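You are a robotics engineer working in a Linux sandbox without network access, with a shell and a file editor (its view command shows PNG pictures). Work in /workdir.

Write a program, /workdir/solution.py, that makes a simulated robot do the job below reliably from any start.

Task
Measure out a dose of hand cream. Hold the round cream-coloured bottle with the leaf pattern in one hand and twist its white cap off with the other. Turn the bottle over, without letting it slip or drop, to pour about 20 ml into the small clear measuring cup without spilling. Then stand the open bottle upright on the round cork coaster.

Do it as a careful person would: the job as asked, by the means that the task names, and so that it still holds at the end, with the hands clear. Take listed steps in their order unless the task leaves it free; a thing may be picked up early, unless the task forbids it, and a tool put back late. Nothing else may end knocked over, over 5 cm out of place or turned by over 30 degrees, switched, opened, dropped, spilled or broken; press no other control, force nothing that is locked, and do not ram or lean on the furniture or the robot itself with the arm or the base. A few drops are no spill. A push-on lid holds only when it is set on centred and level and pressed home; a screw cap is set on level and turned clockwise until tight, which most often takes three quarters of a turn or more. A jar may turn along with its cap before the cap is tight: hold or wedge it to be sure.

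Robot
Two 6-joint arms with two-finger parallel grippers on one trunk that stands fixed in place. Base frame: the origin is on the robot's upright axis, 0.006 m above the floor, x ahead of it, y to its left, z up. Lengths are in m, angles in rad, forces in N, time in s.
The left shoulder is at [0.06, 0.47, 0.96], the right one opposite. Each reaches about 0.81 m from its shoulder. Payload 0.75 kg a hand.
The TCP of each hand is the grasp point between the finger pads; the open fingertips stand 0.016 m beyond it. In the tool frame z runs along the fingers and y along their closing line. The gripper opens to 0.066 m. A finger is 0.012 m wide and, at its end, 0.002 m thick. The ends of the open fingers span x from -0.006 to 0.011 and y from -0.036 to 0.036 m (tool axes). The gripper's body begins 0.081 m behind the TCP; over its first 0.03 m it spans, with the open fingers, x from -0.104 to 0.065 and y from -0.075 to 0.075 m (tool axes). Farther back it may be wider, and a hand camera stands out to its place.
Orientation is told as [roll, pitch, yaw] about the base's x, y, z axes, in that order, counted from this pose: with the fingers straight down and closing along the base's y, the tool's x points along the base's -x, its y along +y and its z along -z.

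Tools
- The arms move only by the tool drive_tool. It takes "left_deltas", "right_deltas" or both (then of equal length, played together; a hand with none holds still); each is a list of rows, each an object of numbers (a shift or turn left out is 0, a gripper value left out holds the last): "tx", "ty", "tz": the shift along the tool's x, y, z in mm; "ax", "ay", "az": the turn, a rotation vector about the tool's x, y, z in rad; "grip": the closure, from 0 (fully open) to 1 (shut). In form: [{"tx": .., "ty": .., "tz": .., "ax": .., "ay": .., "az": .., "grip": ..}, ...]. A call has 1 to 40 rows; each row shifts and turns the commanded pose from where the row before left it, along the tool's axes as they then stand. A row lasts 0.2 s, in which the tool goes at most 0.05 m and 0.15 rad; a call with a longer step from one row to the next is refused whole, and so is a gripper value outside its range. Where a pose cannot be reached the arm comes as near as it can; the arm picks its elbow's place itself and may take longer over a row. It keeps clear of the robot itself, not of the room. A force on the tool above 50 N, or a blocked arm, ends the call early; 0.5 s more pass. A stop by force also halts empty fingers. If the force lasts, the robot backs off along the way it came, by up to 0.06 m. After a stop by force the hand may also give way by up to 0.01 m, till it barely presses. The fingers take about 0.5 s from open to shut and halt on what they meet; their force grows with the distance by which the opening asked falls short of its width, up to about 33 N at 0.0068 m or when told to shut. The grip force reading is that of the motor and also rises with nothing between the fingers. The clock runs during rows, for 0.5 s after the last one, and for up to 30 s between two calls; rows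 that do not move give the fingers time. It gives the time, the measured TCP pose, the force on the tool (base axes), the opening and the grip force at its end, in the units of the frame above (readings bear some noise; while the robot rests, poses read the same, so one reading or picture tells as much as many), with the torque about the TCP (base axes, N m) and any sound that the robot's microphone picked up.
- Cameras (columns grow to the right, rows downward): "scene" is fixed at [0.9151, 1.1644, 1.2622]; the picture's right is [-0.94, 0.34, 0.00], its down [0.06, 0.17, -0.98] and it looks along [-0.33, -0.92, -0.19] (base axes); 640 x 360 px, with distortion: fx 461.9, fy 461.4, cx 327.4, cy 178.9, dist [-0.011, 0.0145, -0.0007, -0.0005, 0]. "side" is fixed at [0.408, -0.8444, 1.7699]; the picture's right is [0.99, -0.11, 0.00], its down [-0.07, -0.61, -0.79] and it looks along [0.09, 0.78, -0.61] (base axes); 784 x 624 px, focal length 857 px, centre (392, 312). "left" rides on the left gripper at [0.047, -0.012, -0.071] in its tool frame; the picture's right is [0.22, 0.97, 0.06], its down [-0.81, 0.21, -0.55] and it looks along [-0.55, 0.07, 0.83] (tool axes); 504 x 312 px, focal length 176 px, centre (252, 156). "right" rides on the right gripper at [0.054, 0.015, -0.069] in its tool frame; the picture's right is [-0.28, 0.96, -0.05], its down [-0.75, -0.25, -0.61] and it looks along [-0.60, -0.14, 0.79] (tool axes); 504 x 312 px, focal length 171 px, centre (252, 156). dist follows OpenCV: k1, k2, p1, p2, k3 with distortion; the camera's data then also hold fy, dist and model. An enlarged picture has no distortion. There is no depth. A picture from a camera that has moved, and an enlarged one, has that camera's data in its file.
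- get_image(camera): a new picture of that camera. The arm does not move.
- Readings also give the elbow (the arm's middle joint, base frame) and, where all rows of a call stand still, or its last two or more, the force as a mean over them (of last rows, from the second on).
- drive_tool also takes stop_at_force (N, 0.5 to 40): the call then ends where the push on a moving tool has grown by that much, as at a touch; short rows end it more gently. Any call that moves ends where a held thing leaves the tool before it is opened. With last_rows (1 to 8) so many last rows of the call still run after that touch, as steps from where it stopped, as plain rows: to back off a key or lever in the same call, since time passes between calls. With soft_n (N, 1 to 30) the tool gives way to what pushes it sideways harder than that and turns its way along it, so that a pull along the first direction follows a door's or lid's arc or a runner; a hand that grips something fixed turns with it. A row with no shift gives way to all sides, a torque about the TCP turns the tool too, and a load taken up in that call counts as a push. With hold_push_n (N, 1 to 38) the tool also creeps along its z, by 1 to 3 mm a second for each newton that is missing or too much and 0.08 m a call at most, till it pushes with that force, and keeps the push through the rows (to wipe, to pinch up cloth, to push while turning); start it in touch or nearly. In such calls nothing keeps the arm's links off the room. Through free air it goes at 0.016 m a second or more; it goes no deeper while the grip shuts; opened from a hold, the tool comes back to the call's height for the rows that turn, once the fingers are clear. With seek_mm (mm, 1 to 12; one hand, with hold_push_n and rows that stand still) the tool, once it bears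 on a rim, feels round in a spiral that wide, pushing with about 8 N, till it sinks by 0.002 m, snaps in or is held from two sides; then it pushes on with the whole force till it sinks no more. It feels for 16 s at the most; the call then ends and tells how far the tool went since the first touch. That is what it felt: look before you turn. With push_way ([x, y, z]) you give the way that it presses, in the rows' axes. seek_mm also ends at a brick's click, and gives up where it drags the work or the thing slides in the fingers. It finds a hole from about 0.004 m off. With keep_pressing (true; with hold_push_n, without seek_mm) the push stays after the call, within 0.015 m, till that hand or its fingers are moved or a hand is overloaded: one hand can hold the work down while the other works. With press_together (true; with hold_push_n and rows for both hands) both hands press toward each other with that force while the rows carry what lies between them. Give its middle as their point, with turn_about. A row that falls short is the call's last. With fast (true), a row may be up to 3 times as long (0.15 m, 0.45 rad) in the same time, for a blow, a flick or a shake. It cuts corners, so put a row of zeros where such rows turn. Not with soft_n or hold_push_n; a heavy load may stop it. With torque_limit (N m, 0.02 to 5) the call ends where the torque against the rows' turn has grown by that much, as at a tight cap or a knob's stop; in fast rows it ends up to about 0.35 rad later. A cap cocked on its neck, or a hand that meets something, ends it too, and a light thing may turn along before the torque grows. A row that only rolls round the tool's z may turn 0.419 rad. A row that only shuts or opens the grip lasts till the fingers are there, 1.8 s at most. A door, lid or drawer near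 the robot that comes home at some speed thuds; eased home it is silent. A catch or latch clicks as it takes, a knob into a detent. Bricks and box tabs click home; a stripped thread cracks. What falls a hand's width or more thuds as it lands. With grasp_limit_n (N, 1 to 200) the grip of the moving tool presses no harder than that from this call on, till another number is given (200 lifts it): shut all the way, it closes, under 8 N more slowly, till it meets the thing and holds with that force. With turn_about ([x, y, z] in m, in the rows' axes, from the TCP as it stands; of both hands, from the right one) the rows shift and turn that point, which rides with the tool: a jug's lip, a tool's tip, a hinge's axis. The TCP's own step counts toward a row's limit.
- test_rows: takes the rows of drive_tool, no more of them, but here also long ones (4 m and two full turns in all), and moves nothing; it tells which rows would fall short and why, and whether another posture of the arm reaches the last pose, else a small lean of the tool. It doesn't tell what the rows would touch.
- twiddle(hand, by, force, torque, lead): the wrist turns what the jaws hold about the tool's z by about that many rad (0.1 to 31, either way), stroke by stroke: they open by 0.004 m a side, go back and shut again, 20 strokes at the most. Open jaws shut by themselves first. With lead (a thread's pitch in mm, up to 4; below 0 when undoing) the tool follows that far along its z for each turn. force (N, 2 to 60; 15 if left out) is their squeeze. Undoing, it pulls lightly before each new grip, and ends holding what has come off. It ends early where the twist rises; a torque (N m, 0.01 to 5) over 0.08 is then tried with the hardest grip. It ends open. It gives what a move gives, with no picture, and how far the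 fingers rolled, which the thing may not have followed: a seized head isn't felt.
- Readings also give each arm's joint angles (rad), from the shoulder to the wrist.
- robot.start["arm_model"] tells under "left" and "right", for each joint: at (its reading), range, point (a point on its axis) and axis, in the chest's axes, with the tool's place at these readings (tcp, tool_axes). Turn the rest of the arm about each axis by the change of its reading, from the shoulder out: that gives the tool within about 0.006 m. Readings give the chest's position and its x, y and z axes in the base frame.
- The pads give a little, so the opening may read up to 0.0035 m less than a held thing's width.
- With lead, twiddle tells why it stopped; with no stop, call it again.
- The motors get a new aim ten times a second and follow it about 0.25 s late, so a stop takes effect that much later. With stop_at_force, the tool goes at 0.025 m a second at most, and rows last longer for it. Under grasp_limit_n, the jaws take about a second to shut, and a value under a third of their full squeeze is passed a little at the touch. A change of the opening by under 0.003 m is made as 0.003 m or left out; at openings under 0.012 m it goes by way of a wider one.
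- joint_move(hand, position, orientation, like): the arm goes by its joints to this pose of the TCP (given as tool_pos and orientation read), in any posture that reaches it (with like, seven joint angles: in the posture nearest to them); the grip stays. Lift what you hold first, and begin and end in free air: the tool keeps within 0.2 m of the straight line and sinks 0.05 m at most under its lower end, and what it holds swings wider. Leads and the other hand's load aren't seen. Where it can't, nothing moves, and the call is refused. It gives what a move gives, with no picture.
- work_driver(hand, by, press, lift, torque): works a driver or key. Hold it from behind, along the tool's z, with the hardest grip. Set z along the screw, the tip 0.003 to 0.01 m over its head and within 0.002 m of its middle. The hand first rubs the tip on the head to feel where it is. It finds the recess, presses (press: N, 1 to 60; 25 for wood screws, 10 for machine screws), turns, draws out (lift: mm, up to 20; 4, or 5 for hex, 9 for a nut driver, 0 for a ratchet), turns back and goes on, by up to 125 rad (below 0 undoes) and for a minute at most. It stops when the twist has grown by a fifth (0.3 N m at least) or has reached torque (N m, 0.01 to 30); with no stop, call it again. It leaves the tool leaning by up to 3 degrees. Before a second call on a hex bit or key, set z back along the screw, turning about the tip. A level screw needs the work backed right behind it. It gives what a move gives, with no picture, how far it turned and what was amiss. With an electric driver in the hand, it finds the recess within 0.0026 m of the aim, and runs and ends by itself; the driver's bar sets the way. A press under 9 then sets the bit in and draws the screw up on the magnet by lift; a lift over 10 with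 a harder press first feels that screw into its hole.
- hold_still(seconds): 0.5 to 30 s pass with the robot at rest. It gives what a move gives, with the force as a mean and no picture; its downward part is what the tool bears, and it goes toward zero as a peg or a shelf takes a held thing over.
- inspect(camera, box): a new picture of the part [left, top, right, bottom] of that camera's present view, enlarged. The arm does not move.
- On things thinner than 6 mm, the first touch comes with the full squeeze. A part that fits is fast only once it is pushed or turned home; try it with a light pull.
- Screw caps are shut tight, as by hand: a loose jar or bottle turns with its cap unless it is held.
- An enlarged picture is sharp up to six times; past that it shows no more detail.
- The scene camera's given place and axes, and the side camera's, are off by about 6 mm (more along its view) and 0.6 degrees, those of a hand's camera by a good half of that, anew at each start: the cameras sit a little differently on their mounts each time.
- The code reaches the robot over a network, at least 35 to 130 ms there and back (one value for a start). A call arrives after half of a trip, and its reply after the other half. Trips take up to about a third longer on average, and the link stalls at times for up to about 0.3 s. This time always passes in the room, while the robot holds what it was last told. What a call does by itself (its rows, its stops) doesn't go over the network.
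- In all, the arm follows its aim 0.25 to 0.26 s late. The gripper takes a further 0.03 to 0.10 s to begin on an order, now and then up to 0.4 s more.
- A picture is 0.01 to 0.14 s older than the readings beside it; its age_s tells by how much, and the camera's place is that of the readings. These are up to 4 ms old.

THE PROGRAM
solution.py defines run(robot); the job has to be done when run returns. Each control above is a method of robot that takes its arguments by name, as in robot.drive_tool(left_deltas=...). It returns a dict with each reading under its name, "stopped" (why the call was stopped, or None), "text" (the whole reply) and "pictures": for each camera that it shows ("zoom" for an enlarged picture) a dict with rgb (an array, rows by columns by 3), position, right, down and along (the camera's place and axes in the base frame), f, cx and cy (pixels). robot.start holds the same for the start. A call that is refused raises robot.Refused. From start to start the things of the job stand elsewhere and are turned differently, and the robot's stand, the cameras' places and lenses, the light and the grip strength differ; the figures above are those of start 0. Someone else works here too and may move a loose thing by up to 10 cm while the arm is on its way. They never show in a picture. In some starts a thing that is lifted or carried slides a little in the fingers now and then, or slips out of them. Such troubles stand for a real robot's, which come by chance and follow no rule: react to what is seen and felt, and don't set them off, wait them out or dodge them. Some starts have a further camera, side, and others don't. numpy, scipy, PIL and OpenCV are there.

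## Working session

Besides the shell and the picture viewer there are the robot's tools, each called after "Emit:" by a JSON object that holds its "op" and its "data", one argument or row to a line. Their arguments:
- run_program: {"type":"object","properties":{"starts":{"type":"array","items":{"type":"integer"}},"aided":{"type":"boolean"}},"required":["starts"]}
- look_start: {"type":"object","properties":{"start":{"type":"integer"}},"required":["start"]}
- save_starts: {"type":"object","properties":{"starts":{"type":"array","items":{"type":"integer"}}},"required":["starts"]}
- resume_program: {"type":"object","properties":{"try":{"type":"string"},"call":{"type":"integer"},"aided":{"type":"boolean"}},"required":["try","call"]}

Start 0 reads:
time_s: 0.0
left_tool_pos: [0.2675, 0.114, 1.1488]
left_orientation: [0.01, 0.006, 0.0]
left_contact_force: [0.0, 0.1, 0.2]
left_wrist_torque: [-0.02, 0.01, 0.0]
left_gripper_width: 0.0659
left_gripper_force: 0.0
left_joint angles: [1.044, 0.269, 0.0, 0.908, 0.002, 1.977, 1.042]
left_elbow: [0.129, 0.351, 1.2328]
right_tool_pos: [0.263, -0.1239, 1.1485]
right_orientation: [-0.013, 0.007, 0.0]
right_contact_force: [-0.2, -0.6, -0.2]
right_wrist_torque: [0.05, 0.02, -0.03]
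right_gripper_width: 0.0659
right_gripper_force: 0.2
right_joint angles: [1.04, 0.223, 0.0, 0.976, 0.0, 1.957, 1.04]
right_elbow: [0.1229, -0.363, 1.239]
chest position: [0.0002, 0.0, 0.9599]
chest axes: [[1.0, 0.0, 0.0], [0.0, 1.0, 0.0], [0.0, 0.0, 1.0]]
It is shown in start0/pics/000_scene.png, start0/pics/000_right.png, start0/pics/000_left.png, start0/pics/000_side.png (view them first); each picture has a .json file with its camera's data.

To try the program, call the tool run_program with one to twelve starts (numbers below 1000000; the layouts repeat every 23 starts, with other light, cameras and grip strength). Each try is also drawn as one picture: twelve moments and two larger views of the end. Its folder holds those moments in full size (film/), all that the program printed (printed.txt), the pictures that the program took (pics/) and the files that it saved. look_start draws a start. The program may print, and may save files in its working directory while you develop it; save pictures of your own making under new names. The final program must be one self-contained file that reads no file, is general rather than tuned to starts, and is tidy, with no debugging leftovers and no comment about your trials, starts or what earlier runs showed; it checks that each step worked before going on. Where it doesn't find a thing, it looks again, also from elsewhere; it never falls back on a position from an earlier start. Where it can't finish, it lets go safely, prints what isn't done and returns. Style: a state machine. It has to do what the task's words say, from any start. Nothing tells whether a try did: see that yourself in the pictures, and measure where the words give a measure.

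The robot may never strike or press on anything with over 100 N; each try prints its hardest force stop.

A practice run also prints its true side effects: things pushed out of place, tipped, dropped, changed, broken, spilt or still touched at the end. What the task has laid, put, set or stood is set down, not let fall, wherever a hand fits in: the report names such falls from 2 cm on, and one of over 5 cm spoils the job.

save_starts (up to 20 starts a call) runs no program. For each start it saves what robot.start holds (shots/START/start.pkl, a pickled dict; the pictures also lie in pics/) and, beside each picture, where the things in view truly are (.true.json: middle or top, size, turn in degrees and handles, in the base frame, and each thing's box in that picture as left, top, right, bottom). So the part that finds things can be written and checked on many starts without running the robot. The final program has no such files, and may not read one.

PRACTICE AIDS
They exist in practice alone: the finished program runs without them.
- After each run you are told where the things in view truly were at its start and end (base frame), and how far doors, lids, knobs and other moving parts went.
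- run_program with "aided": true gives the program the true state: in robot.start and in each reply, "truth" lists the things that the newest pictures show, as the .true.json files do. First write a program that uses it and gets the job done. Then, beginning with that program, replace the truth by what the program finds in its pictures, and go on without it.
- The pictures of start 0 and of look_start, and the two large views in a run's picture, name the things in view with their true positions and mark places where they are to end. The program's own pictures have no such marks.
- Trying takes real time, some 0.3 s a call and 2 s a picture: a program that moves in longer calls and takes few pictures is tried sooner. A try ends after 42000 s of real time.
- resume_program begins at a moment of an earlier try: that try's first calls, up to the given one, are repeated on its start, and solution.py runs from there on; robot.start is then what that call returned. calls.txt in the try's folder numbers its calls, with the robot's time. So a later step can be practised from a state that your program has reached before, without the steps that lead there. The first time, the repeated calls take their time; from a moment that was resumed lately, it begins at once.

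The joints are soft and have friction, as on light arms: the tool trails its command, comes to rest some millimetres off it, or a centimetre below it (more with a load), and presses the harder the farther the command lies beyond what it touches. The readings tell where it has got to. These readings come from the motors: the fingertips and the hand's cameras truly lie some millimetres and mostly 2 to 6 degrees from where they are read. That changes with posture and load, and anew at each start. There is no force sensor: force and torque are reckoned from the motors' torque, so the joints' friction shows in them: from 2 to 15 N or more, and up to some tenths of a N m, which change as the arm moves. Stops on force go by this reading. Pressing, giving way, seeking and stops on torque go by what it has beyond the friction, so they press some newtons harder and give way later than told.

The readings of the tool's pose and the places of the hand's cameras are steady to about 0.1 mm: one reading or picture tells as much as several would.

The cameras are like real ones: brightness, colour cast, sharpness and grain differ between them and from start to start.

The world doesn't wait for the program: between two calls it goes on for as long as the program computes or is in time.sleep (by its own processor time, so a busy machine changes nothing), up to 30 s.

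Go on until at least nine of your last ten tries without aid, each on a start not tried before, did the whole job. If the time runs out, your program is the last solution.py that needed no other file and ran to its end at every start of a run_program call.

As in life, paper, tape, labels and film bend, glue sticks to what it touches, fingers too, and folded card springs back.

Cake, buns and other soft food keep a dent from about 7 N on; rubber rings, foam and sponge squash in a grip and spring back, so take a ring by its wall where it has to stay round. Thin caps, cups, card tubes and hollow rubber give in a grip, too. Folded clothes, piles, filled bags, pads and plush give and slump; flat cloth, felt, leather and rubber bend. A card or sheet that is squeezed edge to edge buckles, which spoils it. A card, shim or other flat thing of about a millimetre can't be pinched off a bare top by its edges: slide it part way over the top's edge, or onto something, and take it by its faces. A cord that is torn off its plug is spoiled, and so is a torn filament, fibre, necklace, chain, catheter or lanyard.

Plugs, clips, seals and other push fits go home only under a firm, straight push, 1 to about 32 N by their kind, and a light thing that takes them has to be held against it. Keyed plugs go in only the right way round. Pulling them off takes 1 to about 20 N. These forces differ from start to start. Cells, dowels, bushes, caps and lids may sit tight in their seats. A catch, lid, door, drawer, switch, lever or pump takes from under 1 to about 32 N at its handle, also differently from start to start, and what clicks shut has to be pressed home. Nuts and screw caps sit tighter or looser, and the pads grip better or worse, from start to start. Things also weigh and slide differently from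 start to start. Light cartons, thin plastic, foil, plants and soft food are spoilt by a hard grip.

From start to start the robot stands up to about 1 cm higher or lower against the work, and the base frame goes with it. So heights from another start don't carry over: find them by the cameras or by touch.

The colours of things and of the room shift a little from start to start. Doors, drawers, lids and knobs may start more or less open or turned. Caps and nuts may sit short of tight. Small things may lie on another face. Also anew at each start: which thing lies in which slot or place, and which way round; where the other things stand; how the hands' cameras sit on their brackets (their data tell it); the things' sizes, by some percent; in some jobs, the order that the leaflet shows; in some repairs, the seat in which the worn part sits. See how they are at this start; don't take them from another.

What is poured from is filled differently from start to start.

```bash
cd /workdir; ls -laR . | head -50; cat start0/pics/*.json; nproc; python3 -c "import cv2, scipy, numpy; print(cv2.__version__, scipy.__version__, numpy.__version__)"
```

```text
.:
total 16
drwxr-xr-x  4 agent agent 4096 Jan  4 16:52 .
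drwxr-xr-x 22 root  root  4096 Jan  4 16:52 ..
drwxr-xr-x  2 agent agent 4096 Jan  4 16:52 pics
drwxr-xr-x  3 agent agent 4096 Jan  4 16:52 start0

./pics:
total 8
drwxr-xr-x 2 agent agent 4096 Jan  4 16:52 .
drwxr-xr-x 4 agent agent 4096 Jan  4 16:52 ..

./start0:
total 12
drwxr-xr-x 3 agent agent 4096 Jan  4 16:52 .
drwxr-xr-x 4 agent agent 4096 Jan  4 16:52 ..
drwxr-xr-x 2 agent agent 4096 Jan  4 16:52 pics

./start0/pics:
total 1272
drwxr-xr-x 2 agent agent   4096 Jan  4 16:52 .
drwxr-xr-x 3 agent agent   4096 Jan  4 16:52 ..
-rw-r--r-- 1 agent agent    198 Jan  1  1970 000_left.json
-rw-r--r-- 1 agent agent 193516 Jan  1  1970 000_left.png
-rw-r--r-- 1 agent agent    199 Jan  1  1970 000_right.json
-rw-r--r-- 1 agent agent 207822 Jan  1  1970 000_right.png
-rw-r--r-- 1 agent agent    277 Jan  1  1970 000_scene.json
-rw-r--r-- 1 agent agent 282747 Jan  1  1970 000_scene.png
-rw-r--r-- 1 agent agent    198 Jan  1  1970 000_side.json
-rw-r--r-- 1 agent agent 584003 Jan  1  1970 000_side.png
{"position": [0.2219, 0.1015, 1.2212], "right": [-0.2188, 0.9747, -0.0446], "down": [0.8104, 0.207, 0.5481], "along": [0.5436, 0.0837, -0.8352], "f": 175.9, "cx": 252.0, "cy": 156.0, "age_s": 0.054}{"position": [0.209, -0.1074, 1.2171], "right": [0.2774, 0.9602, 0.0327], "down": [0.7534, -0.2386, 0.6127], "along": [0.5961, -0.1454, -0.7896], "f": 170.7, "cx": 252.0, "cy": 156.0, "age_s": 0.033}{"position": [0.9151, 1.1644, 1.2622], "right": [-0.9411, 0.3382, 0.0], "down": [0.0627, 0.1744, -0.9827], "along": [-0.3323, -0.9248, -0.1853], "f": 461.9, "cx": 327.4, "cy": 178.9, "fy": 461.4, "dist": [-0.011, 0.0145, -0.0007, -0.0005, 0], "model": "radial", "age_s": 0.051}{"position": [0.408, -0.8444, 1.7699], "right": [0.9935, -0.1137, 0.0], "down": [-0.0699, -0.6107, -0.7887], "along": [0.0897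, 0.7836, -0.6147], "f": 857.2, "cx": 392.0, "cy": 312.0, "age_s": 0.033}2
4.12.0 1.16.1 2.3.5
```

View /workdir/start0/pics/000_scene.png

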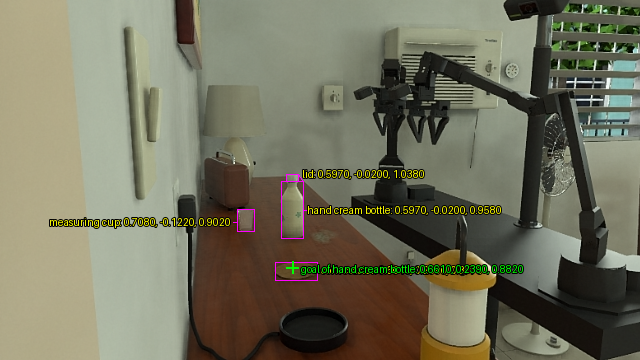

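View /workdir/start0/pics/000_side.png

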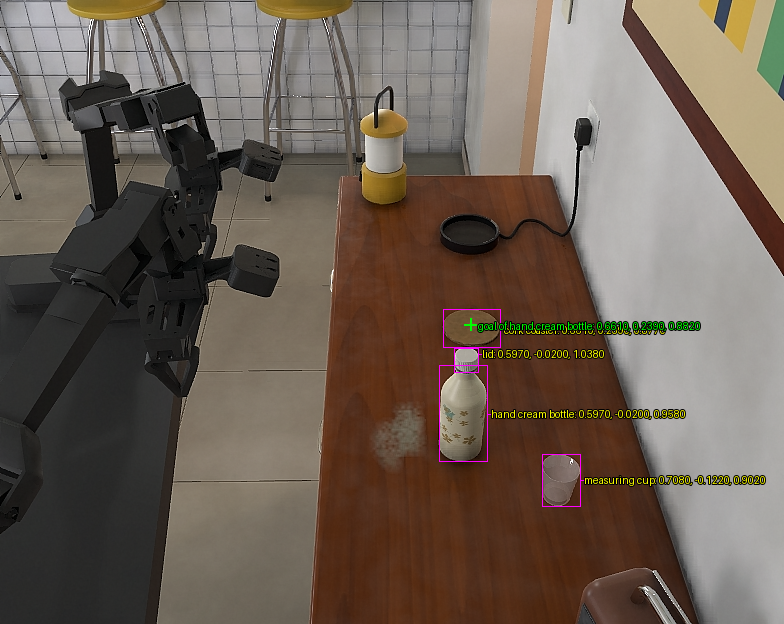

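View /workdir/start0/pics/000_left.png

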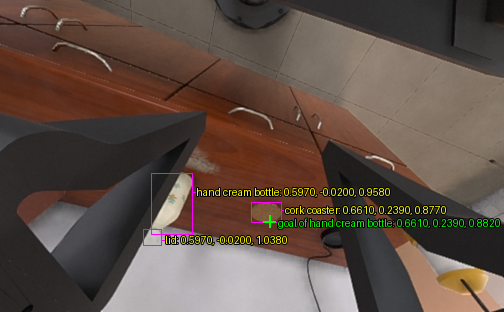

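View /workdir/start0/pics/000_right.png

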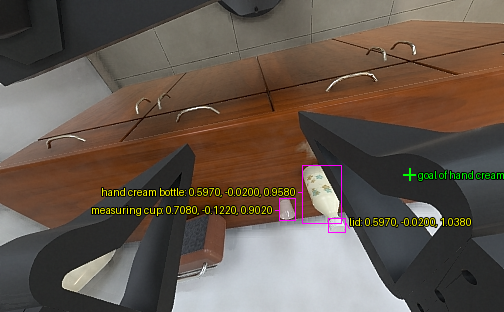

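Emit:
{"op": "save_starts", "data": {
  "starts": [0,1,2,3,4,5,6,7,8,9,10,11,12,13,14,15,16,17,18,19]
}}

```text
shots/0: start.pkl, pics/000_scene.true.json, pics/000_right.true.json, pics/000_left.true.json, pics/000_side.true.json
shots/1: start.pkl, pics/000_scene.true.json, pics/000_right.true.json, pics/000_left.true.json, pics/000_side.true.json
shots/2: start.pkl, pics/000_scene.true.json, pics/000_right.true.json, pics/000_left.true.json, pics/000_side.true.json
shots/3: start.pkl, pics/000_scene.true.json, pics/000_right.true.json, pics/000_left.true.json, pics/000_side.true.json
shots/4: start.pkl, pics/000_scene.true.json, pics/000_right.true.json, pics/000_left.true.json, pics/000_side.true.json
shots/5: start.pkl, pics/000_scene.true.json, pics/000_right.true.json, pics/000_left.true.json, pics/000_side.true.json
shots/6: start.pkl, pics/000_scene.true.json, pics/000_right.true.json, pics/000_left.true.json, pics/000_side.true.json
shots/7: start.pkl, pics/000_scene.true.json, pics/000_right.true.json, pics/000_left.true.json, pics/000_side.true.json
shots/8: start.pkl, pics/000_scene.true.json, pics/000_right.true.json, pics/000_left.true.json, pics/000_side.true.json
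shots/9: start.pkl, pics/000_scene.true.json, pics/000_right.true.json, pics/000_left.true.json, pics/000_side.true.json
shots/10: start.pkl, pics/000_scene.true.json, pics/000_right.true.json, pics/000_left.true.json, pics/000_side.true.json
shots/11: start.pkl, pics/000_scene.true.json, pics/000_right.true.json, pics/000_left.true.json, pics/000_side.true.json
shots/12: start.pkl, pics/000_scene.true.json, pics/000_right.true.json, pics/000_left.true.json, pics/000_side.true.json
shots/13: start.pkl, pics/000_scene.true.json, pics/000_right.true.json, pics/000_left.true.json, pics/000_side.true.json
shots/14: start.pkl, pics/000_scene.true.json, pics/000_right.true.json, pics/000_left.true.json, pics/000_side.true.json
shots/15: start.pkl, pics/000_scene.true.json, pics/000_right.true.json, pics/000_left.true.json, pics/000_side.true.json
shots/16: start.pkl, pics/000_scene.true.json, pics/000_right.true.json, pics/000_left.true.json, pics/000_side.true.json
shots/17: start.pkl, pics/000_scene.true.json, pics/000_right.true.json, pics/000_left.true.json, pics/000_side.true.json
shots/18: start.pkl, pics/000_scene.true.json, pics/000_right.true.json, pics/000_left.true.json, pics/000_side.true.json
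shots/19: start.pkl, pics/000_scene.true.json, pics/000_right.true.json, pics/000_left.true.json, pics/000_side.true.json
```

Emit:
{"op": "save_starts", "data": {
  "starts": [20,21,22,23,24,25,26,27,28,29,30,31,32,33,34,35,36,37,38,39]
}}

```text
shots/20: start.pkl, pics/000_scene.true.json, pics/000_right.true.json, pics/000_left.true.json, pics/000_side.true.json
shots/21: start.pkl, pics/000_scene.true.json, pics/000_right.true.json, pics/000_left.true.json, pics/000_side.true.json
shots/22: start.pkl, pics/000_scene.true.json, pics/000_right.true.json, pics/000_left.true.json, pics/000_side.true.json
shots/23: start.pkl, pics/000_scene.true.json, pics/000_right.true.json, pics/000_left.true.json, pics/000_side.true.json
shots/24: start.pkl, pics/000_scene.true.json, pics/000_right.true.json, pics/000_left.true.json, pics/000_side.true.json
shots/25: start.pkl, pics/000_scene.true.json, pics/000_right.true.json, pics/000_left.true.json, pics/000_side.true.json
shots/26: start.pkl, pics/000_scene.true.json, pics/000_right.true.json, pics/000_left.true.json, pics/000_side.true.json
shots/27: start.pkl, pics/000_scene.true.json, pics/000_right.true.json, pics/000_left.true.json, pics/000_side.true.json
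shots/28: start.pkl, pics/000_scene.true.json, pics/000_right.true.json, pics/000_left.true.json, pics/000_side.true.json
shots/29: start.pkl, pics/000_scene.true.json, pics/000_right.true.json, pics/000_left.true.json, pics/000_side.true.json
shots/30: start.pkl, pics/000_scene.true.json, pics/000_right.true.json, pics/000_left.true.json, pics/000_side.true.json
shots/31: start.pkl, pics/000_scene.true.json, pics/000_right.true.json, pics/000_left.true.json, pics/000_side.true.json
shots/32: start.pkl, pics/000_scene.true.json, pics/000_right.true.json, pics/000_left.true.json, pics/000_side.true.json
shots/33: start.pkl, pics/000_scene.true.json, pics/000_right.true.json, pics/000_left.true.json, pics/000_side.true.json
shots/34: start.pkl, pics/000_scene.true.json, pics/000_right.true.json, pics/000_left.true.json, pics/000_side.true.json
shots/35: start.pkl, pics/000_scene.true.json, pics/000_right.true.json, pics/000_left.true.json, pics/000_side.true.json
shots/36: start.pkl, pics/000_scene.true.json, pics/000_right.true.json, pics/000_left.true.json, pics/000_side.true.json
shots/37: start.pkl, pics/000_scene.true.json, pics/000_right.true.json, pics/000_left.true.json, pics/000_side.true.json
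shots/38: start.pkl, pics/000_scene.true.json, pics/000_right.true.json, pics/000_left.true.json, pics/000_side.true.json
shots/39: start.pkl, pics/000_scene.true.json, pics/000_right.true.json, pics/000_left.true.json, pics/000_side.true.json
```

```bash
cd /workdir; ls shots/0 shots/0/pics; for f in shots/0/pics/*.true.json; do echo $f; cat $f; echo; done; python3 -c "
import pickle
d=pickle.load(open('shots/0/start.pkl','rb'))
for k,v in d.items():
    if k=='pictures':
        for c,p in v.items():
            print(c,{a:(b if a!='rgb' else b.shape) for a,b in p.items()})
    else: print(k,':',v)
"
```

```text
shots/0:
pics
start.pkl

shots/0/pics:
000_left.json
000_left.png
000_left.true.json
000_right.json
000_right.png
000_right.true.json
000_scene.json
000_scene.png
000_scene.true.json
000_side.json
000_side.png
000_side.true.json
shots/0/pics/000_left.true.json
{"time_s": 0.0, "things": [{"name": "hand cream bottle", "centre": [0.597, -0.02, 0.958], "size": [0.06, 0.06, 0.168], "yaw": -32.0, "tilt": 0, "foot_top_z": [0.874, 1.042], "box": [151, 173, 192, 234]}, {"name": "measuring cup", "centre": [0.708, -0.122, 0.902], "size": [0.048, 0.047, 0.055], "yaw": 44.0, "tilt": 0, "foot_top_z": [0.874, 0.93]}, {"name": "cork coaster", "centre": [0.661, 0.239, 0.877], "size": [0.094, 0.094, 0.005], "yaw": -142.0, "tilt": 0, "foot_top_z": [0.874, 0.879], "box": [251, 202, 281, 222]}, {"name": "lid", "centre": [0.597, -0.02, 1.038], "size": [0.03, 0.03, 0.016], "yaw": -32.0, "tilt": 0, "foot_top_z": [1.03, 1.046], "box": [143, 229, 161, 245]}]}
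shots/0/pics/000_right.true.json
{"time_s": 0.0, "things": [{"name": "hand cream bottle", "centre": [0.597, -0.02, 0.958], "size": [0.06, 0.06, 0.168], "yaw": -32.0, "tilt": 0, "foot_top_z": [0.874, 1.042], "box": [302, 165, 341, 223]}, {"name": "measuring cup", "centre": [0.708, -0.122, 0.902], "size": [0.048, 0.047, 0.055], "yaw": 44.0, "tilt": 0, "foot_top_z": [0.874, 0.93], "box": [279, 198, 295, 220]}, {"name": "cork coaster", "centre": [0.661, 0.239, 0.877], "size": [0.094, 0.094, 0.005], "yaw": -142.0, "tilt": 0, "foot_top_z": [0.874, 0.879]}, {"name": "lid", "centre": [0.597, -0.02, 1.038], "size": [0.03, 0.03, 0.016], "yaw": -32.0, "tilt": 0, "foot_top_z": [1.03, 1.046], "box": [328, 218, 345, 232]}]}
shots/0/pics/000_scene.true.json
{"time_s": 0.0, "things": [{"name": "hand cream bottle", "centre": [0.597, -0.02, 0.958], "size": [0.06, 0.06, 0.168], "yaw": -32.0, "tilt": 0, "foot_top_z": [0.874, 1.042], "box": [281, 181, 303, 238]}, {"name": "measuring cup", "centre": [0.708, -0.122, 0.902], "size": [0.048, 0.047, 0.055], "yaw": 44.0, "tilt": 0, "foot_top_z": [0.874, 0.93], "box": [237, 209, 254, 231]}, {"name": "cork coaster", "centre": [0.661, 0.239, 0.877], "size": [0.094, 0.094, 0.005], "yaw": -142.0, "tilt": 0, "foot_top_z": [0.874, 0.879], "box": [275, 262, 317, 280]}, {"name": "lid", "centre": [0.597, -0.02, 1.038], "size": [0.03, 0.03, 0.016], "yaw": -32.0, "tilt": 0, "foot_top_z": [1.03, 1.046], "box": [286, 174, 298, 181]}]}
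shots/0/pics/000_side.true.json
{"time_s": 0.0, "things": [{"name": "hand cream bottle", "centre": [0.597, -0.02, 0.958], "size": [0.06, 0.06, 0.168], "yaw": -32.0, "tilt": 0, "foot_top_z": [0.874, 1.042], "box": [439, 365, 487, 461]}, {"name": "measuring cup", "centre": [0.708, -0.122, 0.902], "size": [0.048, 0.047, 0.055], "yaw": 44.0, "tilt": 0, "foot_top_z": [0.874, 0.93], "box": [542, 454, 580, 506]}, {"name": "cork coaster", "centre": [0.661, 0.239, 0.877], "size": [0.094, 0.094, 0.005], "yaw": -142.0, "tilt": 0, "foot_top_z": [0.874, 0.879], "box": [443, 309, 500, 347]}, {"name": "lid", "centre": [0.597, -0.02, 1.038], "size": [0.03, 0.03, 0.016], "yaw": -32.0, "tilt": 0, "foot_top_z": [1.03, 1.046], "box": [454, 348, 478, 372]}]}
stopped : None
text : time_s: 0.0
left_tool_pos: [0.2675, 0.114, 1.1488]
left_orientation: [0.01, 0.006, 0.0]
left_contact_force: [0.0, 0.1, 0.2]
left_wrist_torque: [-0.02, 0.01, 0.0]
left_gripper_width: 0.0659
left_gripper_force: 0.0
left_joint angles: [1.044, 0.269, 0.0, 0.908, 0.002, 1.977, 1.042]
left_elbow: [0.129, 0.351, 1.2328]
right_tool_pos: [0.263, -0.1239, 1.1485]
right_orientation: [-0.013, 0.007, 0.0]
right_contact_force: [-0.2, -0.6, -0.2]
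right_wrist_torque: [0.05, 0.02, -0.03]
right_gripper_width: 0.0659
right_gripper_force: 0.2
right_joint angles: [1.04, 0.223, 0.0, 0.976, 0.0, 1.957, 1.04]
right_elbow: [0.1229, -0.363, 1.239]
chest position: [0.0002, 0.0, 0.9599]
chest axes: [[1.0, 0.0, 0.0], [0.0, 1.0, 0.0], [0.0, 0.0, 1.0]]
time_s : 0.0
left_tool_pos : [0.2675, 0.114, 1.1488]
left_orientation : [0.01, 0.006, 0.0]
left_contact_force : [0.0, 0.1, 0.2]
left_wrist_torque : [-0.02, 0.01, 0.0]
left_gripper_width : 0.0659
left_gripper_force : 0.0
left_joint angles : [1.044, 0.269, 0.0, 0.908, 0.002, 1.977, 1.042]
left_elbow : [0.129, 0.351, 1.2328]
right_tool_pos : [0.263, -0.1239, 1.1485]
right_orientation : [-0.013, 0.007, 0.0]
right_contact_force : [-0.2, -0.6, -0.2]
right_wrist_torque : [0.05, 0.02, -0.03]
right_gripper_width : 0.0659
right_gripper_force : 0.2
right_joint angles : [1.04, 0.223, 0.0, 0.976, 0.0, 1.957, 1.04]
right_elbow : [0.1229, -0.363, 1.239]
chest position : [0.0002, 0.0, 0.9599]
chest axes : [[1.0, 0.0, 0.0], [0.0, 1.0, 0.0], [0.0, 0.0, 1.0]]
scene {'position': array([0.9151, 1.1644, 1.2622]), 'right': array([-0.9411,  0.3382,  0.    ]), 'down': array([ 0.0627,  0.1744, -0.9827]), 'along': array([-0.3323, -0.9248, -0.1853]), 'f': 461.9, 'cx': 327.4, 'cy': 178.9, 'fy': 461.4, 'dist': array([-0.011 ,  0.0145, -0.0007, -0.0005,  0.    ]), 'model': 'radial', 'age_s': 0.051, 'rgb': (360, 640, 3)}
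right {'position': array([ 0.209 , -0.1074,  1.2171]), 'right': array([0.2774, 0.9602, 0.0327]), 'down': array([ 0.7534, -0.2386,  0.6127]), 'along': array([ 0.5961, -0.1454, -0.7896]), 'f': 170.7, 'cx': 252.0, 'cy': 156.0, 'age_s': 0.033, 'rgb': (312, 504, 3)}
left {'position': array([0.2219, 0.1015, 1.2212]), 'right': array([-0.2188,  0.9747, -0.0446]), 'down': array([0.8104, 0.207 , 0.5481]), 'along': array([ 0.5436,  0.0837, -0.8352]), 'f': 175.9, 'cx': 252.0, 'cy': 156.0, 'age_s': 0.054, 'rgb': (312, 504, 3)}
side {'position': array([ 0.408 , -0.8444,  1.7699]), 'right': array([ 0.9935, -0.1137,  0.    ]), 'down': array([-0.0699, -0.6107, -0.7887]), 'along': array([ 0.0897,  0.7836, -0.6147]), 'f': 857.2, 'cx': 392.0, 'cy': 312.0, 'age_s': 0.033, 'rgb': (624, 784, 3)}
arm_model : {'left': {'at': [1.04283, 0.26913, 0.0, 0.90757, 0.00087, 1.97676, 1.04231], 'range': [[-3.05433, 3.05433], [-1.81514, 1.22173], [0.0, 0.0], [0.03491, 3.10669], [-3.05433, 3.05433], [-1.8326, 2.19911], [-3.05433, 3.05433]], 'point': [[0.06, 0.47, -0.048], [0.06, 0.47, 0.0], [0.06, 0.47, 0.0], [0.1291, 0.3515, 0.2734], [0.2221, 0.192, 0.3502], [0.2686, 0.1122, 0.3886], [0.2679, 0.1132, 0.2838]], 'axis': [[0.0, 0.0, -1.0], [0.8639, 0.5037, 0.0], [0.0, 0.0, 0.0], [0.8639, 0.5037, 0.0], [-0.4651, 0.7976, -0.384], [0.8641, 0.5034, -0.0009], [0.0067, -0.0097, 0.9999]], 'slides': [False, False, False, False, False, False, False], 'tcp': [0.2674, 0.1141, 0.1888], 'tool_axes': [[-1.0, 0.0002, 0.0059], [0.0002, 1.0, 0.0097], [-0.0059, 0.0097, -0.9999]]}, 'right': {'at': [1.04074, 0.22358, 0.0, 0.97546, 0.00035, 1.95617, 1.04004], 'range': [[-3.05433, 3.05433], [-1.81514, 1.22173], [0.0, 0.0], [0.03491, 3.10669], [-3.05433, 3.05433], [-1.8326, 2.19911], [-3.05433, 3.05433]], 'point': [[0.06, -0.47, -0.0481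], [0.06, -0.47, 0.0], [0.06, -0.47, 0.0], [0.123, -0.3625, 0.2793], [0.2172, -0.2017, 0.352], [0.2643, -0.1213, 0.3883], [0.2635, -0.1226, 0.2836]], 'axis': [[0.0, 0.0, 1.0], [-0.8628, 0.5056, 0.0], [0.0, 0.0, 0.0], [-0.8628, 0.5056, 0.0], [0.471, 0.8039, 0.3632], [-0.8629, 0.5054, 0.0003], [-0.0072, -0.0116, -0.9999]], 'slides': [False, False, False, False, False, False, False], 'tcp': [0.2629, -0.1237, 0.1886], 'tool_axes': [[-1.0, 0.0, 0.0064], [-0.0001, 0.9999, -0.0116], [-0.0064, -0.0116, -0.9999]]}}
```

```bash
cd /workdir; cat > tab.py <<'E'
import pickle,json,os,numpy as np
for s in range(40):
    d=pickle.load(open(f'shots/{s}/start.pkl','rb'))
    t={x['name']:x for x in json.load(open(f'shots/{s}/pics/000_scene.true.json'))['things']}
    print(s,'side' in d['pictures'],'scene',d['pictures']['scene']['position'].round(2), d['pictures']['scene']['f'], 'side', d['pictures']['side']['position'].round(2) if 'side' in d['pictures'] else None)
    for k,v in t.items(): print('     ',k,v['centre'],v['size'],v['foot_top_z'],v.get('box'))
E
python3 tab.py
```

```text
0 True scene [0.92 1.16 1.26] 461.9 side [ 0.41 -0.84  1.77]
      hand cream bottle [0.597, -0.02, 0.958] [0.06, 0.06, 0.168] [0.874, 1.042] [281, 181, 303, 238]
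      measuring cup [0.708, -0.122, 0.902] [0.048, 0.047, 0.055] [0.874, 0.93] [237, 209, 254, 231]
      cork coaster [0.661, 0.239, 0.877] [0.094, 0.094, 0.005] [0.874, 0.879] [275, 262, 317, 280]
      lid [0.597, -0.02, 1.038] [0.03, 0.03, 0.016] [1.03, 1.046] [286, 174, 298, 181]
1 True scene [0.12 1.04 1.26] 471.2 side [0.57 0.66 1.49]
      hand cream bottle [0.473, -0.033, 0.962] [0.06, 0.06, 0.168] [0.878, 1.046] [312, 203, 337, 266]
      measuring cup [0.62, -0.16, 0.906] [0.048, 0.047, 0.055] [0.878, 0.933] [280, 223, 298, 245]
      cork coaster [0.703, 0.116, 0.88] [0.094, 0.094, 0.005] [0.878, 0.883] [192, 263, 232, 279]
      lid [0.473, -0.033, 1.041] [0.03, 0.03, 0.016] [1.033, 1.049] [318, 195, 331, 203]
2 True scene [0.57 0.97 1.33] 480.6 side [ 0.6  -0.06  2.13]
      hand cream bottle [0.463, -0.482, 0.963] [0.06, 0.06, 0.168] [0.879, 1.047] [245, 194, 266, 245]
      measuring cup [0.756, -0.508, 0.906] [0.048, 0.047, 0.055] [0.879, 0.934] [152, 225, 168, 245]
      cork coaster [0.558, -0.392, 0.881] [0.094, 0.094, 0.005] [0.879, 0.884] [210, 246, 242, 258]
      lid [0.463, -0.482, 1.042] [0.03, 0.03, 0.016] [1.034, 1.05] [250, 188, 260, 195]
      rechargeable lantern [0.484, 0.249, 0.994] [0.092, 0.092, 0.23] [0.879, 1.109] [248, 238, 305, 377]Traceback (most recent call last):
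  File "/workdir/tab.py", line 6, in <module>
    for k,v in t.items(): print('     ',k,v['centre'],v['size'],v['foot_top_z'],v.get('box'))
                                                      ~^^^^^^^^
KeyError: 'size'
```

```bash
cd /workdir; mkdir -p v; cat > mont.py <<'E'
import sys,cv2,numpy as np
def mont(files,cols,out,scale=1.0,labels=None):
    ims=[cv2.imread(f) if isinstance(f,str) else f for f in files]
    ims=[cv2.resize(i,None,fx=scale,fy=scale,interpolation=cv2.INTER_AREA if scale<1 else cv2.INTER_CUBIC) for i in ims]
    h=max(i.shape[0] for i in ims);w=max(i.shape[1] for i in ims)
    rows=(len(ims)+cols-1)//cols
    M=np.zeros((rows*h,cols*w,3),np.uint8)
    for k,i in enumerate(ims):
        r,c=divmod(k,cols);M[r*h:r*h+i.shape[0],c*w:c*w+i.shape[1]]=i
        cv2.putText(M,str(labels[k] if labels else k),(c*w+4,r*h+16),0,0.55,(0,255,255),2)
    cv2.imwrite(out,M)
E
python3 -c "
from mont import *
mont([f'shots/{s}/pics/000_scene.png' for s in range(12)],3,'v/a.png')
mont([f'shots/{s}/pics/000_side.png' for s in range(12)],4,'v/b.png',0.6)
"
```

```text
(no output)
```

```bash
cd /workdir; cat > tab.py <<'E'
import pickle,json,os,numpy as np
for s in range(40):
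    d=pickle.load(open(f'shots/{s}/start.pkl','rb'))
    t={x['name']:x for x in json.load(open(f'shots/{s}/pics/000_scene.true.json'))['things']}
    print(s,'scene',d['pictures']['scene']['position'].round(2), d['pictures']['scene']['f'], 'side', d['pictures']['side']['position'].round(2) if 'side' in d['pictures'] else None, d['left_tool_pos'],d['right_tool_pos'], d['chest position'])
    print('     ',' | '.join(f"{k[:8]} {v.get('centre')} {v.get('size') if k!='lid' or 1 else ''}" for k,v in t.items() if k in('hand cream bottle','measuring cup','cork coaster')))
E
python3 tab.py
```

```text
0 scene [0.92 1.16 1.26] 461.9 side [ 0.41 -0.84  1.77] [0.2675, 0.114, 1.1488] [0.263, -0.1239, 1.1485] [0.0002, 0.0, 0.9599]
      hand cre [0.597, -0.02, 0.958] [0.06, 0.06, 0.168] | measurin [0.708, -0.122, 0.902] [0.048, 0.047, 0.055] | cork coa [0.661, 0.239, 0.877] [0.094, 0.094, 0.005]
1 scene [0.12 1.04 1.26] 471.2 side [0.57 0.66 1.49] [0.2739, 0.0982, 1.1517] [0.2598, -0.1293, 1.1523] [-0.0, -0.0, 0.9601]
      hand cre [0.473, -0.033, 0.962] [0.06, 0.06, 0.168] | measurin [0.62, -0.16, 0.906] [0.048, 0.047, 0.055] | cork coa [0.703, 0.116, 0.88] [0.094, 0.094, 0.005]
2 scene [0.57 0.97 1.33] 480.6 side [ 0.6  -0.06  2.13] [0.3, 0.4702, 1.1577] [0.2637, -0.3251, 1.1844] [-0.0, -0.0001, 0.9601]
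      hand cre [0.463, -0.482, 0.963] [0.06, 0.06, 0.168] | measurin [0.756, -0.508, 0.906] [0.048, 0.047, 0.055] | cork coa [0.558, -0.392, 0.881] [0.094, 0.094, 0.005]
3 scene [0.9  1.07 1.34] 500.1 side [0.61 0.52 2.01] [0.2337, 0.6766, 1.1544] [0.2756, -0.091, 1.1592] [0.0001, -0.0, 0.9601]
      hand cre [0.527, 0.127, 0.97] [0.06, 0.06, 0.168] | measurin [0.628, -0.15, 0.913] [0.048, 0.047, 0.055] | cork coa [0.742, 0.139, 0.888] [0.094, 0.094, 0.005]
4 scene [0.33 0.75 1.22] 432.5 side [ 0.73 -0.82  1.82] [0.2728, 0.0998, 1.1533] [0.2658, -0.1161, 1.1528] [0.0, -0.0001, 0.96]
      hand cre [0.589, -0.041, 0.963] [0.06, 0.06, 0.168] | measurin [0.602, -0.164, 0.907] [0.048, 0.047, 0.055] | cork coa [0.665, 0.179, 0.881] [0.094, 0.094, 0.005]
5 scene [0.57 0.98 1.33] 475.9 side [ 0.69 -0.17  2.03] [0.3001, 0.4695, 1.1572] [0.3358, -0.3653, 1.154] [-0.0001, 0.0001, 0.9598]
      hand cre [0.625, -0.26, 0.963] [0.06, 0.06, 0.168] | measurin [0.757, -0.367, 0.907] [0.048, 0.047, 0.055] | cork coa [0.602, -0.125, 0.881] [0.094, 0.094, 0.005]
6 scene [-0.62  1.13  1.38] 495.2 side [0.71 0.71 1.55] [0.286, 0.2097, 1.1505] [0.3004, -0.4705, 1.1577] [-0.0001, 0.0001, 0.9599]
      hand cre [0.687, 0.153, 0.96] [0.06, 0.06, 0.168] | measurin [0.526, 0.136, 0.904] [0.048, 0.047, 0.055] | cork coa [0.679, 0.286, 0.879] [0.094, 0.094, 0.005]
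7 scene [0.46 0.68 1.41] 490.3 side [ 0.65 -0.11  1.88] [0.27, 0.1069, 1.1492] [0.292, -0.2019, 1.1502] [0.0, 0.0, 0.96]
      hand cre [0.434, -0.044, 0.96] [0.06, 0.06, 0.168] | measurin [0.741, -0.199, 0.903] [0.048, 0.047, 0.055] | cork coa [0.545, 0.021, 0.878] [0.094, 0.094, 0.005]
8 scene [0.3  0.74 1.29] 413.8 side [ 0.49 -0.18  1.87] [0.3092, 0.1736, 1.1488] [0.2604, -0.1282, 1.1483] [0.0001, 0.0001, 0.96]
      hand cre [0.616, 0.055, 0.958] [0.06, 0.06, 0.168] | measurin [0.593, -0.271, 0.902] [0.048, 0.047, 0.055] | cork coa [0.577, 0.204, 0.877] [0.094, 0.094, 0.005]
9 scene [0.78 1.15 1.29] 475.9 side [-0.63  1.13  2.01] [0.23, 0.6785, 1.1436] [0.273, -0.0996, 1.1502] [-0.0, -0.0001, 0.9598]
      hand cre [0.488, 0.114, 0.96] [0.06, 0.06, 0.168] | measurin [0.572, -0.043, 0.904] [0.048, 0.047, 0.055] | cork coa [0.685, 0.077, 0.879] [0.094, 0.094, 0.005]
10 scene [0.52 0.94 1.29] 471.2 side [ 0.33 -0.67  1.68] [0.3, 0.47, 1.157] [0.2889, -0.2057, 1.1451] [-0.0, 0.0, 0.9599]
      hand cre [0.613, -0.099, 0.955] [0.06, 0.06, 0.168] | measurin [0.58, -0.368, 0.898] [0.048, 0.047, 0.055] | cork coa [0.521, 0.116, 0.873] [0.094, 0.094, 0.005]
11 scene [0.35 0.69 1.39] 462.5 side [0.25 0.17 1.8 ] [0.2732, 0.0992, 1.1619] [0.2569, -0.1347, 1.1621] [0.0001, -0.0001, 0.9601]
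      hand cre [0.636, -0.08, 0.972] [0.06, 0.06, 0.168] | measurin [0.501, -0.127, 0.916] [0.048, 0.047, 0.055] | cork coa [0.701, 0.085, 0.891] [0.094, 0.094, 0.005]
12 scene [ 0.67 -0.56  1.37] 422.4 side [0.65 0.26 1.81] [0.2643, 0.1204, 1.1563] [0.2669, -0.1141, 1.1562] [0.0, 0.0, 0.9601]
      hand cre [0.504, 0.0, 0.966] [0.06, 0.06, 0.168] | measurin [0.627, -0.029, 0.91] [0.048, 0.047, 0.055] | cork coa [0.582, 0.266, 0.884] [0.094, 0.094, 0.005]
13 scene [ 0.52 -0.77  1.4 ] 453.7 side [ 0.59 -0.03  1.89] [0.2742, 0.0975, 1.1557] [0.2555, -0.1377, 1.1559] [-0.0001, 0.0003, 0.96]
      hand cre [0.631, -0.007, 0.966] [0.06, 0.06, 0.168] | measurin [0.567, -0.21, 0.909] [0.048, 0.047, 0.055] | cork coa [0.718, 0.139, 0.884] [0.094, 0.094, 0.005]
14 scene [0.26 0.63 1.41] 458.5 side [ 0.54 -0.22  1.87] [0.2774, 0.0874, 1.1577] [0.2635, -0.1222, 1.1575] [0.0001, 0.0002, 0.9601]
      hand cre [0.444, 0.052, 0.967] [0.06, 0.06, 0.168] | measurin [0.569, -0.252, 0.911] [0.048, 0.047, 0.055] | cork coa [0.674, 0.059, 0.886] [0.094, 0.094, 0.005]
15 scene [ 0.63 -0.81  1.45] 395.4 side [ 0.49 -0.24  1.98] [0.3002, 0.4699, 1.158] [0.285, -0.2118, 1.145] [-0.0002, 0.0001, 0.9599]
      hand cre [0.48, -0.175, 0.955] [0.06, 0.06, 0.168] | measurin [0.649, -0.356, 0.899] [0.048, 0.047, 0.055] | cork coa [0.604, 0.064, 0.873] [0.094, 0.094, 0.005]
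16 scene [0.46 0.93 1.31] 475.9 side [0.47 1.43 2.03] [0.3002, 0.4698, 1.1575] [0.268, -0.3213, 1.1836] [-0.0001, 0.0001, 0.96]
      hand cre [0.623, -0.408, 0.963] [0.06, 0.06, 0.168] | measurin [0.711, -0.358, 0.906] [0.048, 0.047, 0.055] | cork coa [0.581, -0.192, 0.881] [0.094, 0.094, 0.005]
17 scene [ 0.23 -0.72  1.37] 427.0 side [0.61 0.38 1.92] [0.3003, 0.4699, 1.1577] [0.2664, -0.1161, 1.1549] [-0.0, -0.0001, 0.96]
      hand cre [0.602, -0.06, 0.965] [0.06, 0.06, 0.168] | measurin [0.485, -0.261, 0.909] [0.048, 0.047, 0.055] | cork coa [0.704, 0.121, 0.884] [0.094, 0.094, 0.005]
18 scene [0.43 0.87 1.46] 424.8 side [ 0.68 -0.19  2.02] [0.2952, 0.4046, 1.1644] [0.3, -0.4697, 1.1579] [0.0001, 0.0001, 0.9601]
      hand cre [0.5, 0.299, 0.973] [0.06, 0.06, 0.168] | measurin [0.722, 0.143, 0.916] [0.048, 0.047, 0.055] | cork coa [0.681, 0.333, 0.891] [0.094, 0.094, 0.005]
19 scene [ 0.58 -0.82  1.38] 495.2 side [ 0.53 -0.21  1.86] [0.282, 0.0692, 1.1456] [0.2751, -0.2236, 1.1467] [-0.0, -0.0001, 0.9599]
      hand cre [0.414, -0.101, 0.956] [0.06, 0.06, 0.168] | measurin [0.548, -0.217, 0.9] [0.048, 0.047, 0.055] | cork coa [0.68, -0.053, 0.874] [0.094, 0.094, 0.005]
20 scene [0.53 0.6  1.45] 396.2 side [ 0.14 -0.92  1.65] [0.2794, 0.0805, 1.16] [0.2416, -0.6696, 1.154] [-0.0001, -0.0001, 0.96]
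      hand cre [0.672, -0.086, 0.971] [0.06, 0.06, 0.168] | measurin [0.592, -0.113, 0.915] [0.048, 0.047, 0.055] | cork coa [0.518, 0.102, 0.889] [0.094, 0.094, 0.005]
21 scene [ 0.43 -0.74  1.37] 471.2 side [ 0.61 -0.3   1.82] [0.2736, 0.0987, 1.1525] [0.2738, -0.0975, 1.1523] [-0.0001, -0.0001, 0.96]
      hand cre [0.567, 0.003, 0.962] [0.06, 0.06, 0.168] | measurin [0.723, -0.168, 0.906] [0.048, 0.047, 0.055] | cork coa [0.715, 0.163, 0.881] [0.094, 0.094, 0.005]
22 scene [0.61 0.68 1.24] 446.8 side [ 0.58 -0.56  1.55] [0.2718, 0.1031, 1.1433] [0.3086, -0.1746, 1.1439] [-0.0001, 0.0002, 0.9601]
      hand cre [0.531, -0.057, 0.954] [0.06, 0.06, 0.168] | measurin [0.661, -0.096, 0.898] [0.048, 0.047, 0.055] | cork coa [0.558, 0.061, 0.872] [0.094, 0.094, 0.005]
23 scene [0.66 0.85 1.31] 422.0 side [0.72 0.25 1.85] [0.2677, 0.1131, 1.1487] [0.2588, -0.1318, 1.1484] [0.0001, -0.0, 0.9599]
      hand cre [0.597, -0.02, 0.958] [0.06, 0.06, 0.168] | measurin [0.708, -0.122, 0.902] [0.048, 0.047, 0.055] | cork coa [0.661, 0.239, 0.877] [0.094, 0.094, 0.005]
24 scene [0.25 0.7  1.32] 464.2 side [ 0.52 -0.71  1.48] [0.2814, 0.0737, 1.1514] [0.2599, -0.129, 1.1522] [0.0001, -0.0003, 0.96]
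      hand cre [0.473, -0.033, 0.962] [0.06, 0.06, 0.168] | measurin [0.62, -0.16, 0.906] [0.048, 0.047, 0.055] | cork coa [0.703, 0.116, 0.88] [0.094, 0.094, 0.005]
25 scene [-0.23 -0.7   1.4 ] 485.4 side [0.21 0.13 2.07] [0.2998, 0.4702, 1.1575] [0.303, -0.4066, 1.154] [0.0, 0.0001, 0.9599]
      hand cre [0.463, -0.482, 0.963] [0.06, 0.06, 0.168] | measurin [0.756, -0.508, 0.906] [0.048, 0.047, 0.055] | cork coa [0.558, -0.392, 0.881] [0.094, 0.094, 0.005]
26 scene [ 0.54 -0.72  1.38] 452.8 side [ 0.66 -0.03  1.87] [0.2982, 0.1922, 1.1599] [0.2739, -0.0961, 1.1592] [-0.0001, 0.0001, 0.9599]
      hand cre [0.527, 0.127, 0.97] [0.06, 0.06, 0.168] | measurin [0.628, -0.15, 0.913] [0.048, 0.047, 0.055] | cork coa [0.742, 0.139, 0.888] [0.094, 0.094, 0.005]
27 scene [-0.54  1.71  1.51] 485.4 side [ 0.75 -0.79  1.81] [0.2727, 0.0995, 1.1533] [0.2507, -0.6602, 1.144] [-0.0002, -0.0, 0.9599]
      hand cre [0.589, -0.041, 0.963] [0.06, 0.06, 0.168] | measurin [0.602, -0.164, 0.907] [0.048, 0.047, 0.055] | cork coa [0.665, 0.179, 0.881] [0.094, 0.094, 0.005]
28 scene [0.6  1.   1.25] 466.5 side [ 0.44 -1.05  1.87] [0.3001, 0.4697, 1.1571] [0.2707, -0.2292, 1.1542] [-0.0, -0.0001, 0.96]
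      hand cre [0.625, -0.26, 0.963] [0.06, 0.06, 0.168] | measurin [0.757, -0.367, 0.907] [0.048, 0.047, 0.055] | cork coa [0.602, -0.125, 0.881] [0.094, 0.094, 0.005]
29 scene [0.76 1.1  1.53] 485.4 side [ 0.73 -0.02  1.98] [0.2691, 0.2312, 1.1806] [0.3005, -0.4704, 1.1578] [-0.0001, -0.0001, 0.9599]
      hand cre [0.687, 0.153, 0.96] [0.06, 0.06, 0.168] | measurin [0.526, 0.136, 0.904] [0.048, 0.047, 0.055] | cork coa [0.679, 0.286, 0.879] [0.094, 0.094, 0.005]
30 scene [0.65 1.05 1.29] 475.9 side [-0.76 -1.    1.37] [0.2774, 0.0862, 1.1486] [0.2547, -0.1393, 1.15] [-0.0001, -0.0001, 0.96]
      hand cre [0.434, -0.044, 0.96] [0.06, 0.06, 0.168] | measurin [0.741, -0.199, 0.903] [0.048, 0.047, 0.055] | cork coa [0.545, 0.021, 0.878] [0.094, 0.094, 0.005]
31 scene [-0.12  1.39  1.38] 485.4 side [0.34 0.59 1.59] [0.266, 0.1165, 1.1488] [0.2757, -0.0904, 1.1476] [-0.0001, -0.0, 0.9599]
      hand cre [0.616, 0.055, 0.958] [0.06, 0.06, 0.168] | measurin [0.593, -0.271, 0.902] [0.048, 0.047, 0.055] | cork coa [0.577, 0.204, 0.877] [0.094, 0.094, 0.005]
32 scene [0.62 0.76 1.38] 475.9 side [ 0.3  -0.13  1.81] [0.2959, 0.1962, 1.1509] [0.2803, -0.0763, 1.1501] [0.0001, -0.0003, 0.9598]
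      hand cre [0.488, 0.114, 0.96] [0.06, 0.06, 0.168] | measurin [0.572, -0.043, 0.904] [0.048, 0.047, 0.055] | cork coa [0.685, 0.077, 0.879] [0.094, 0.094, 0.005]
33 scene [0.37 0.69 1.28] 394.7 side [ 0.38 -0.15  1.9 ] [0.2792, 0.0822, 1.1432] [0.2754, -0.2229, 1.1452] [-0.0001, 0.0, 0.96]
      hand cre [0.613, -0.099, 0.955] [0.06, 0.06, 0.168] | measurin [0.58, -0.368, 0.898] [0.048, 0.047, 0.055] | cork coa [0.521, 0.116, 0.873] [0.094, 0.094, 0.005]
34 scene [0.45 0.73 1.31] 433.8 side [0.51 0.24 1.83] [0.2777, 0.0872, 1.1618] [0.26, -0.1291, 1.1621] [-0.0, -0.0001, 0.9601]
      hand cre [0.636, -0.08, 0.972] [0.06, 0.06, 0.168] | measurin [0.501, -0.127, 0.916] [0.048, 0.047, 0.055] | cork coa [0.701, 0.085, 0.891] [0.094, 0.094, 0.005]
35 scene [0.44 1.6  1.41] 461.9 side [0.07 1.24 2.03] [0.3091, 0.1738, 1.1564] [0.2763, -0.0901, 1.1554] [0.0001, 0.0, 0.9599]
      hand cre [0.504, 0.0, 0.966] [0.06, 0.06, 0.168] | measurin [0.627, -0.029, 0.91] [0.048, 0.047, 0.055] | cork coa [0.582, 0.266, 0.884] [0.094, 0.094, 0.005]
36 scene [0.5  0.72 1.31] 420.9 side [-0.02 -0.54  1.94] [0.2768, 0.0907, 1.156] [0.3097, -0.1731, 1.1563] [0.0, 0.0001, 0.9601]
      hand cre [0.631, -0.008, 0.966] [0.06, 0.06, 0.168] | measurin [0.567, -0.21, 0.909] [0.048, 0.047, 0.055] | cork coa [0.718, 0.139, 0.884] [0.094, 0.094, 0.005]
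37 scene [0.71 0.62 1.4 ] 416.2 side [ 0.37 -0.13  1.88] [0.2711, 0.105, 1.158] [0.2661, -0.1169, 1.1572] [-0.0001, 0.0001, 0.9599]
      hand cre [0.444, 0.052, 0.967] [0.06, 0.06, 0.168] | measurin [0.569, -0.252, 0.911] [0.048, 0.047, 0.055] | cork coa [0.674, 0.059, 0.886] [0.094, 0.094, 0.005]
38 scene [0.64 0.92 1.38] 466.5 side [0.36 0.2  2.  ] [0.3001, 0.4699, 1.1579] [0.2802, -0.2178, 1.1452] [-0.0001, 0.0001, 0.96]
      hand cre [0.48, -0.175, 0.955] [0.06, 0.06, 0.168] | measurin [0.649, -0.356, 0.899] [0.048, 0.047, 0.055] | cork coa [0.604, 0.064, 0.873] [0.094, 0.094, 0.005]
39 scene [ 0.67 -0.87  1.37] 451.2 side [ 0.34 -0.27  1.98] [0.2999, 0.4698, 1.1574] [0.3332, -0.3786, 1.154] [0.0, 0.0, 0.9599]
      hand cre [0.623, -0.407, 0.963] [0.06, 0.06, 0.168] | measurin [0.711, -0.357, 0.906] [0.048, 0.047, 0.055] | cork coa [0.581, -0.192, 0.881] [0.094, 0.094, 0.005]
```

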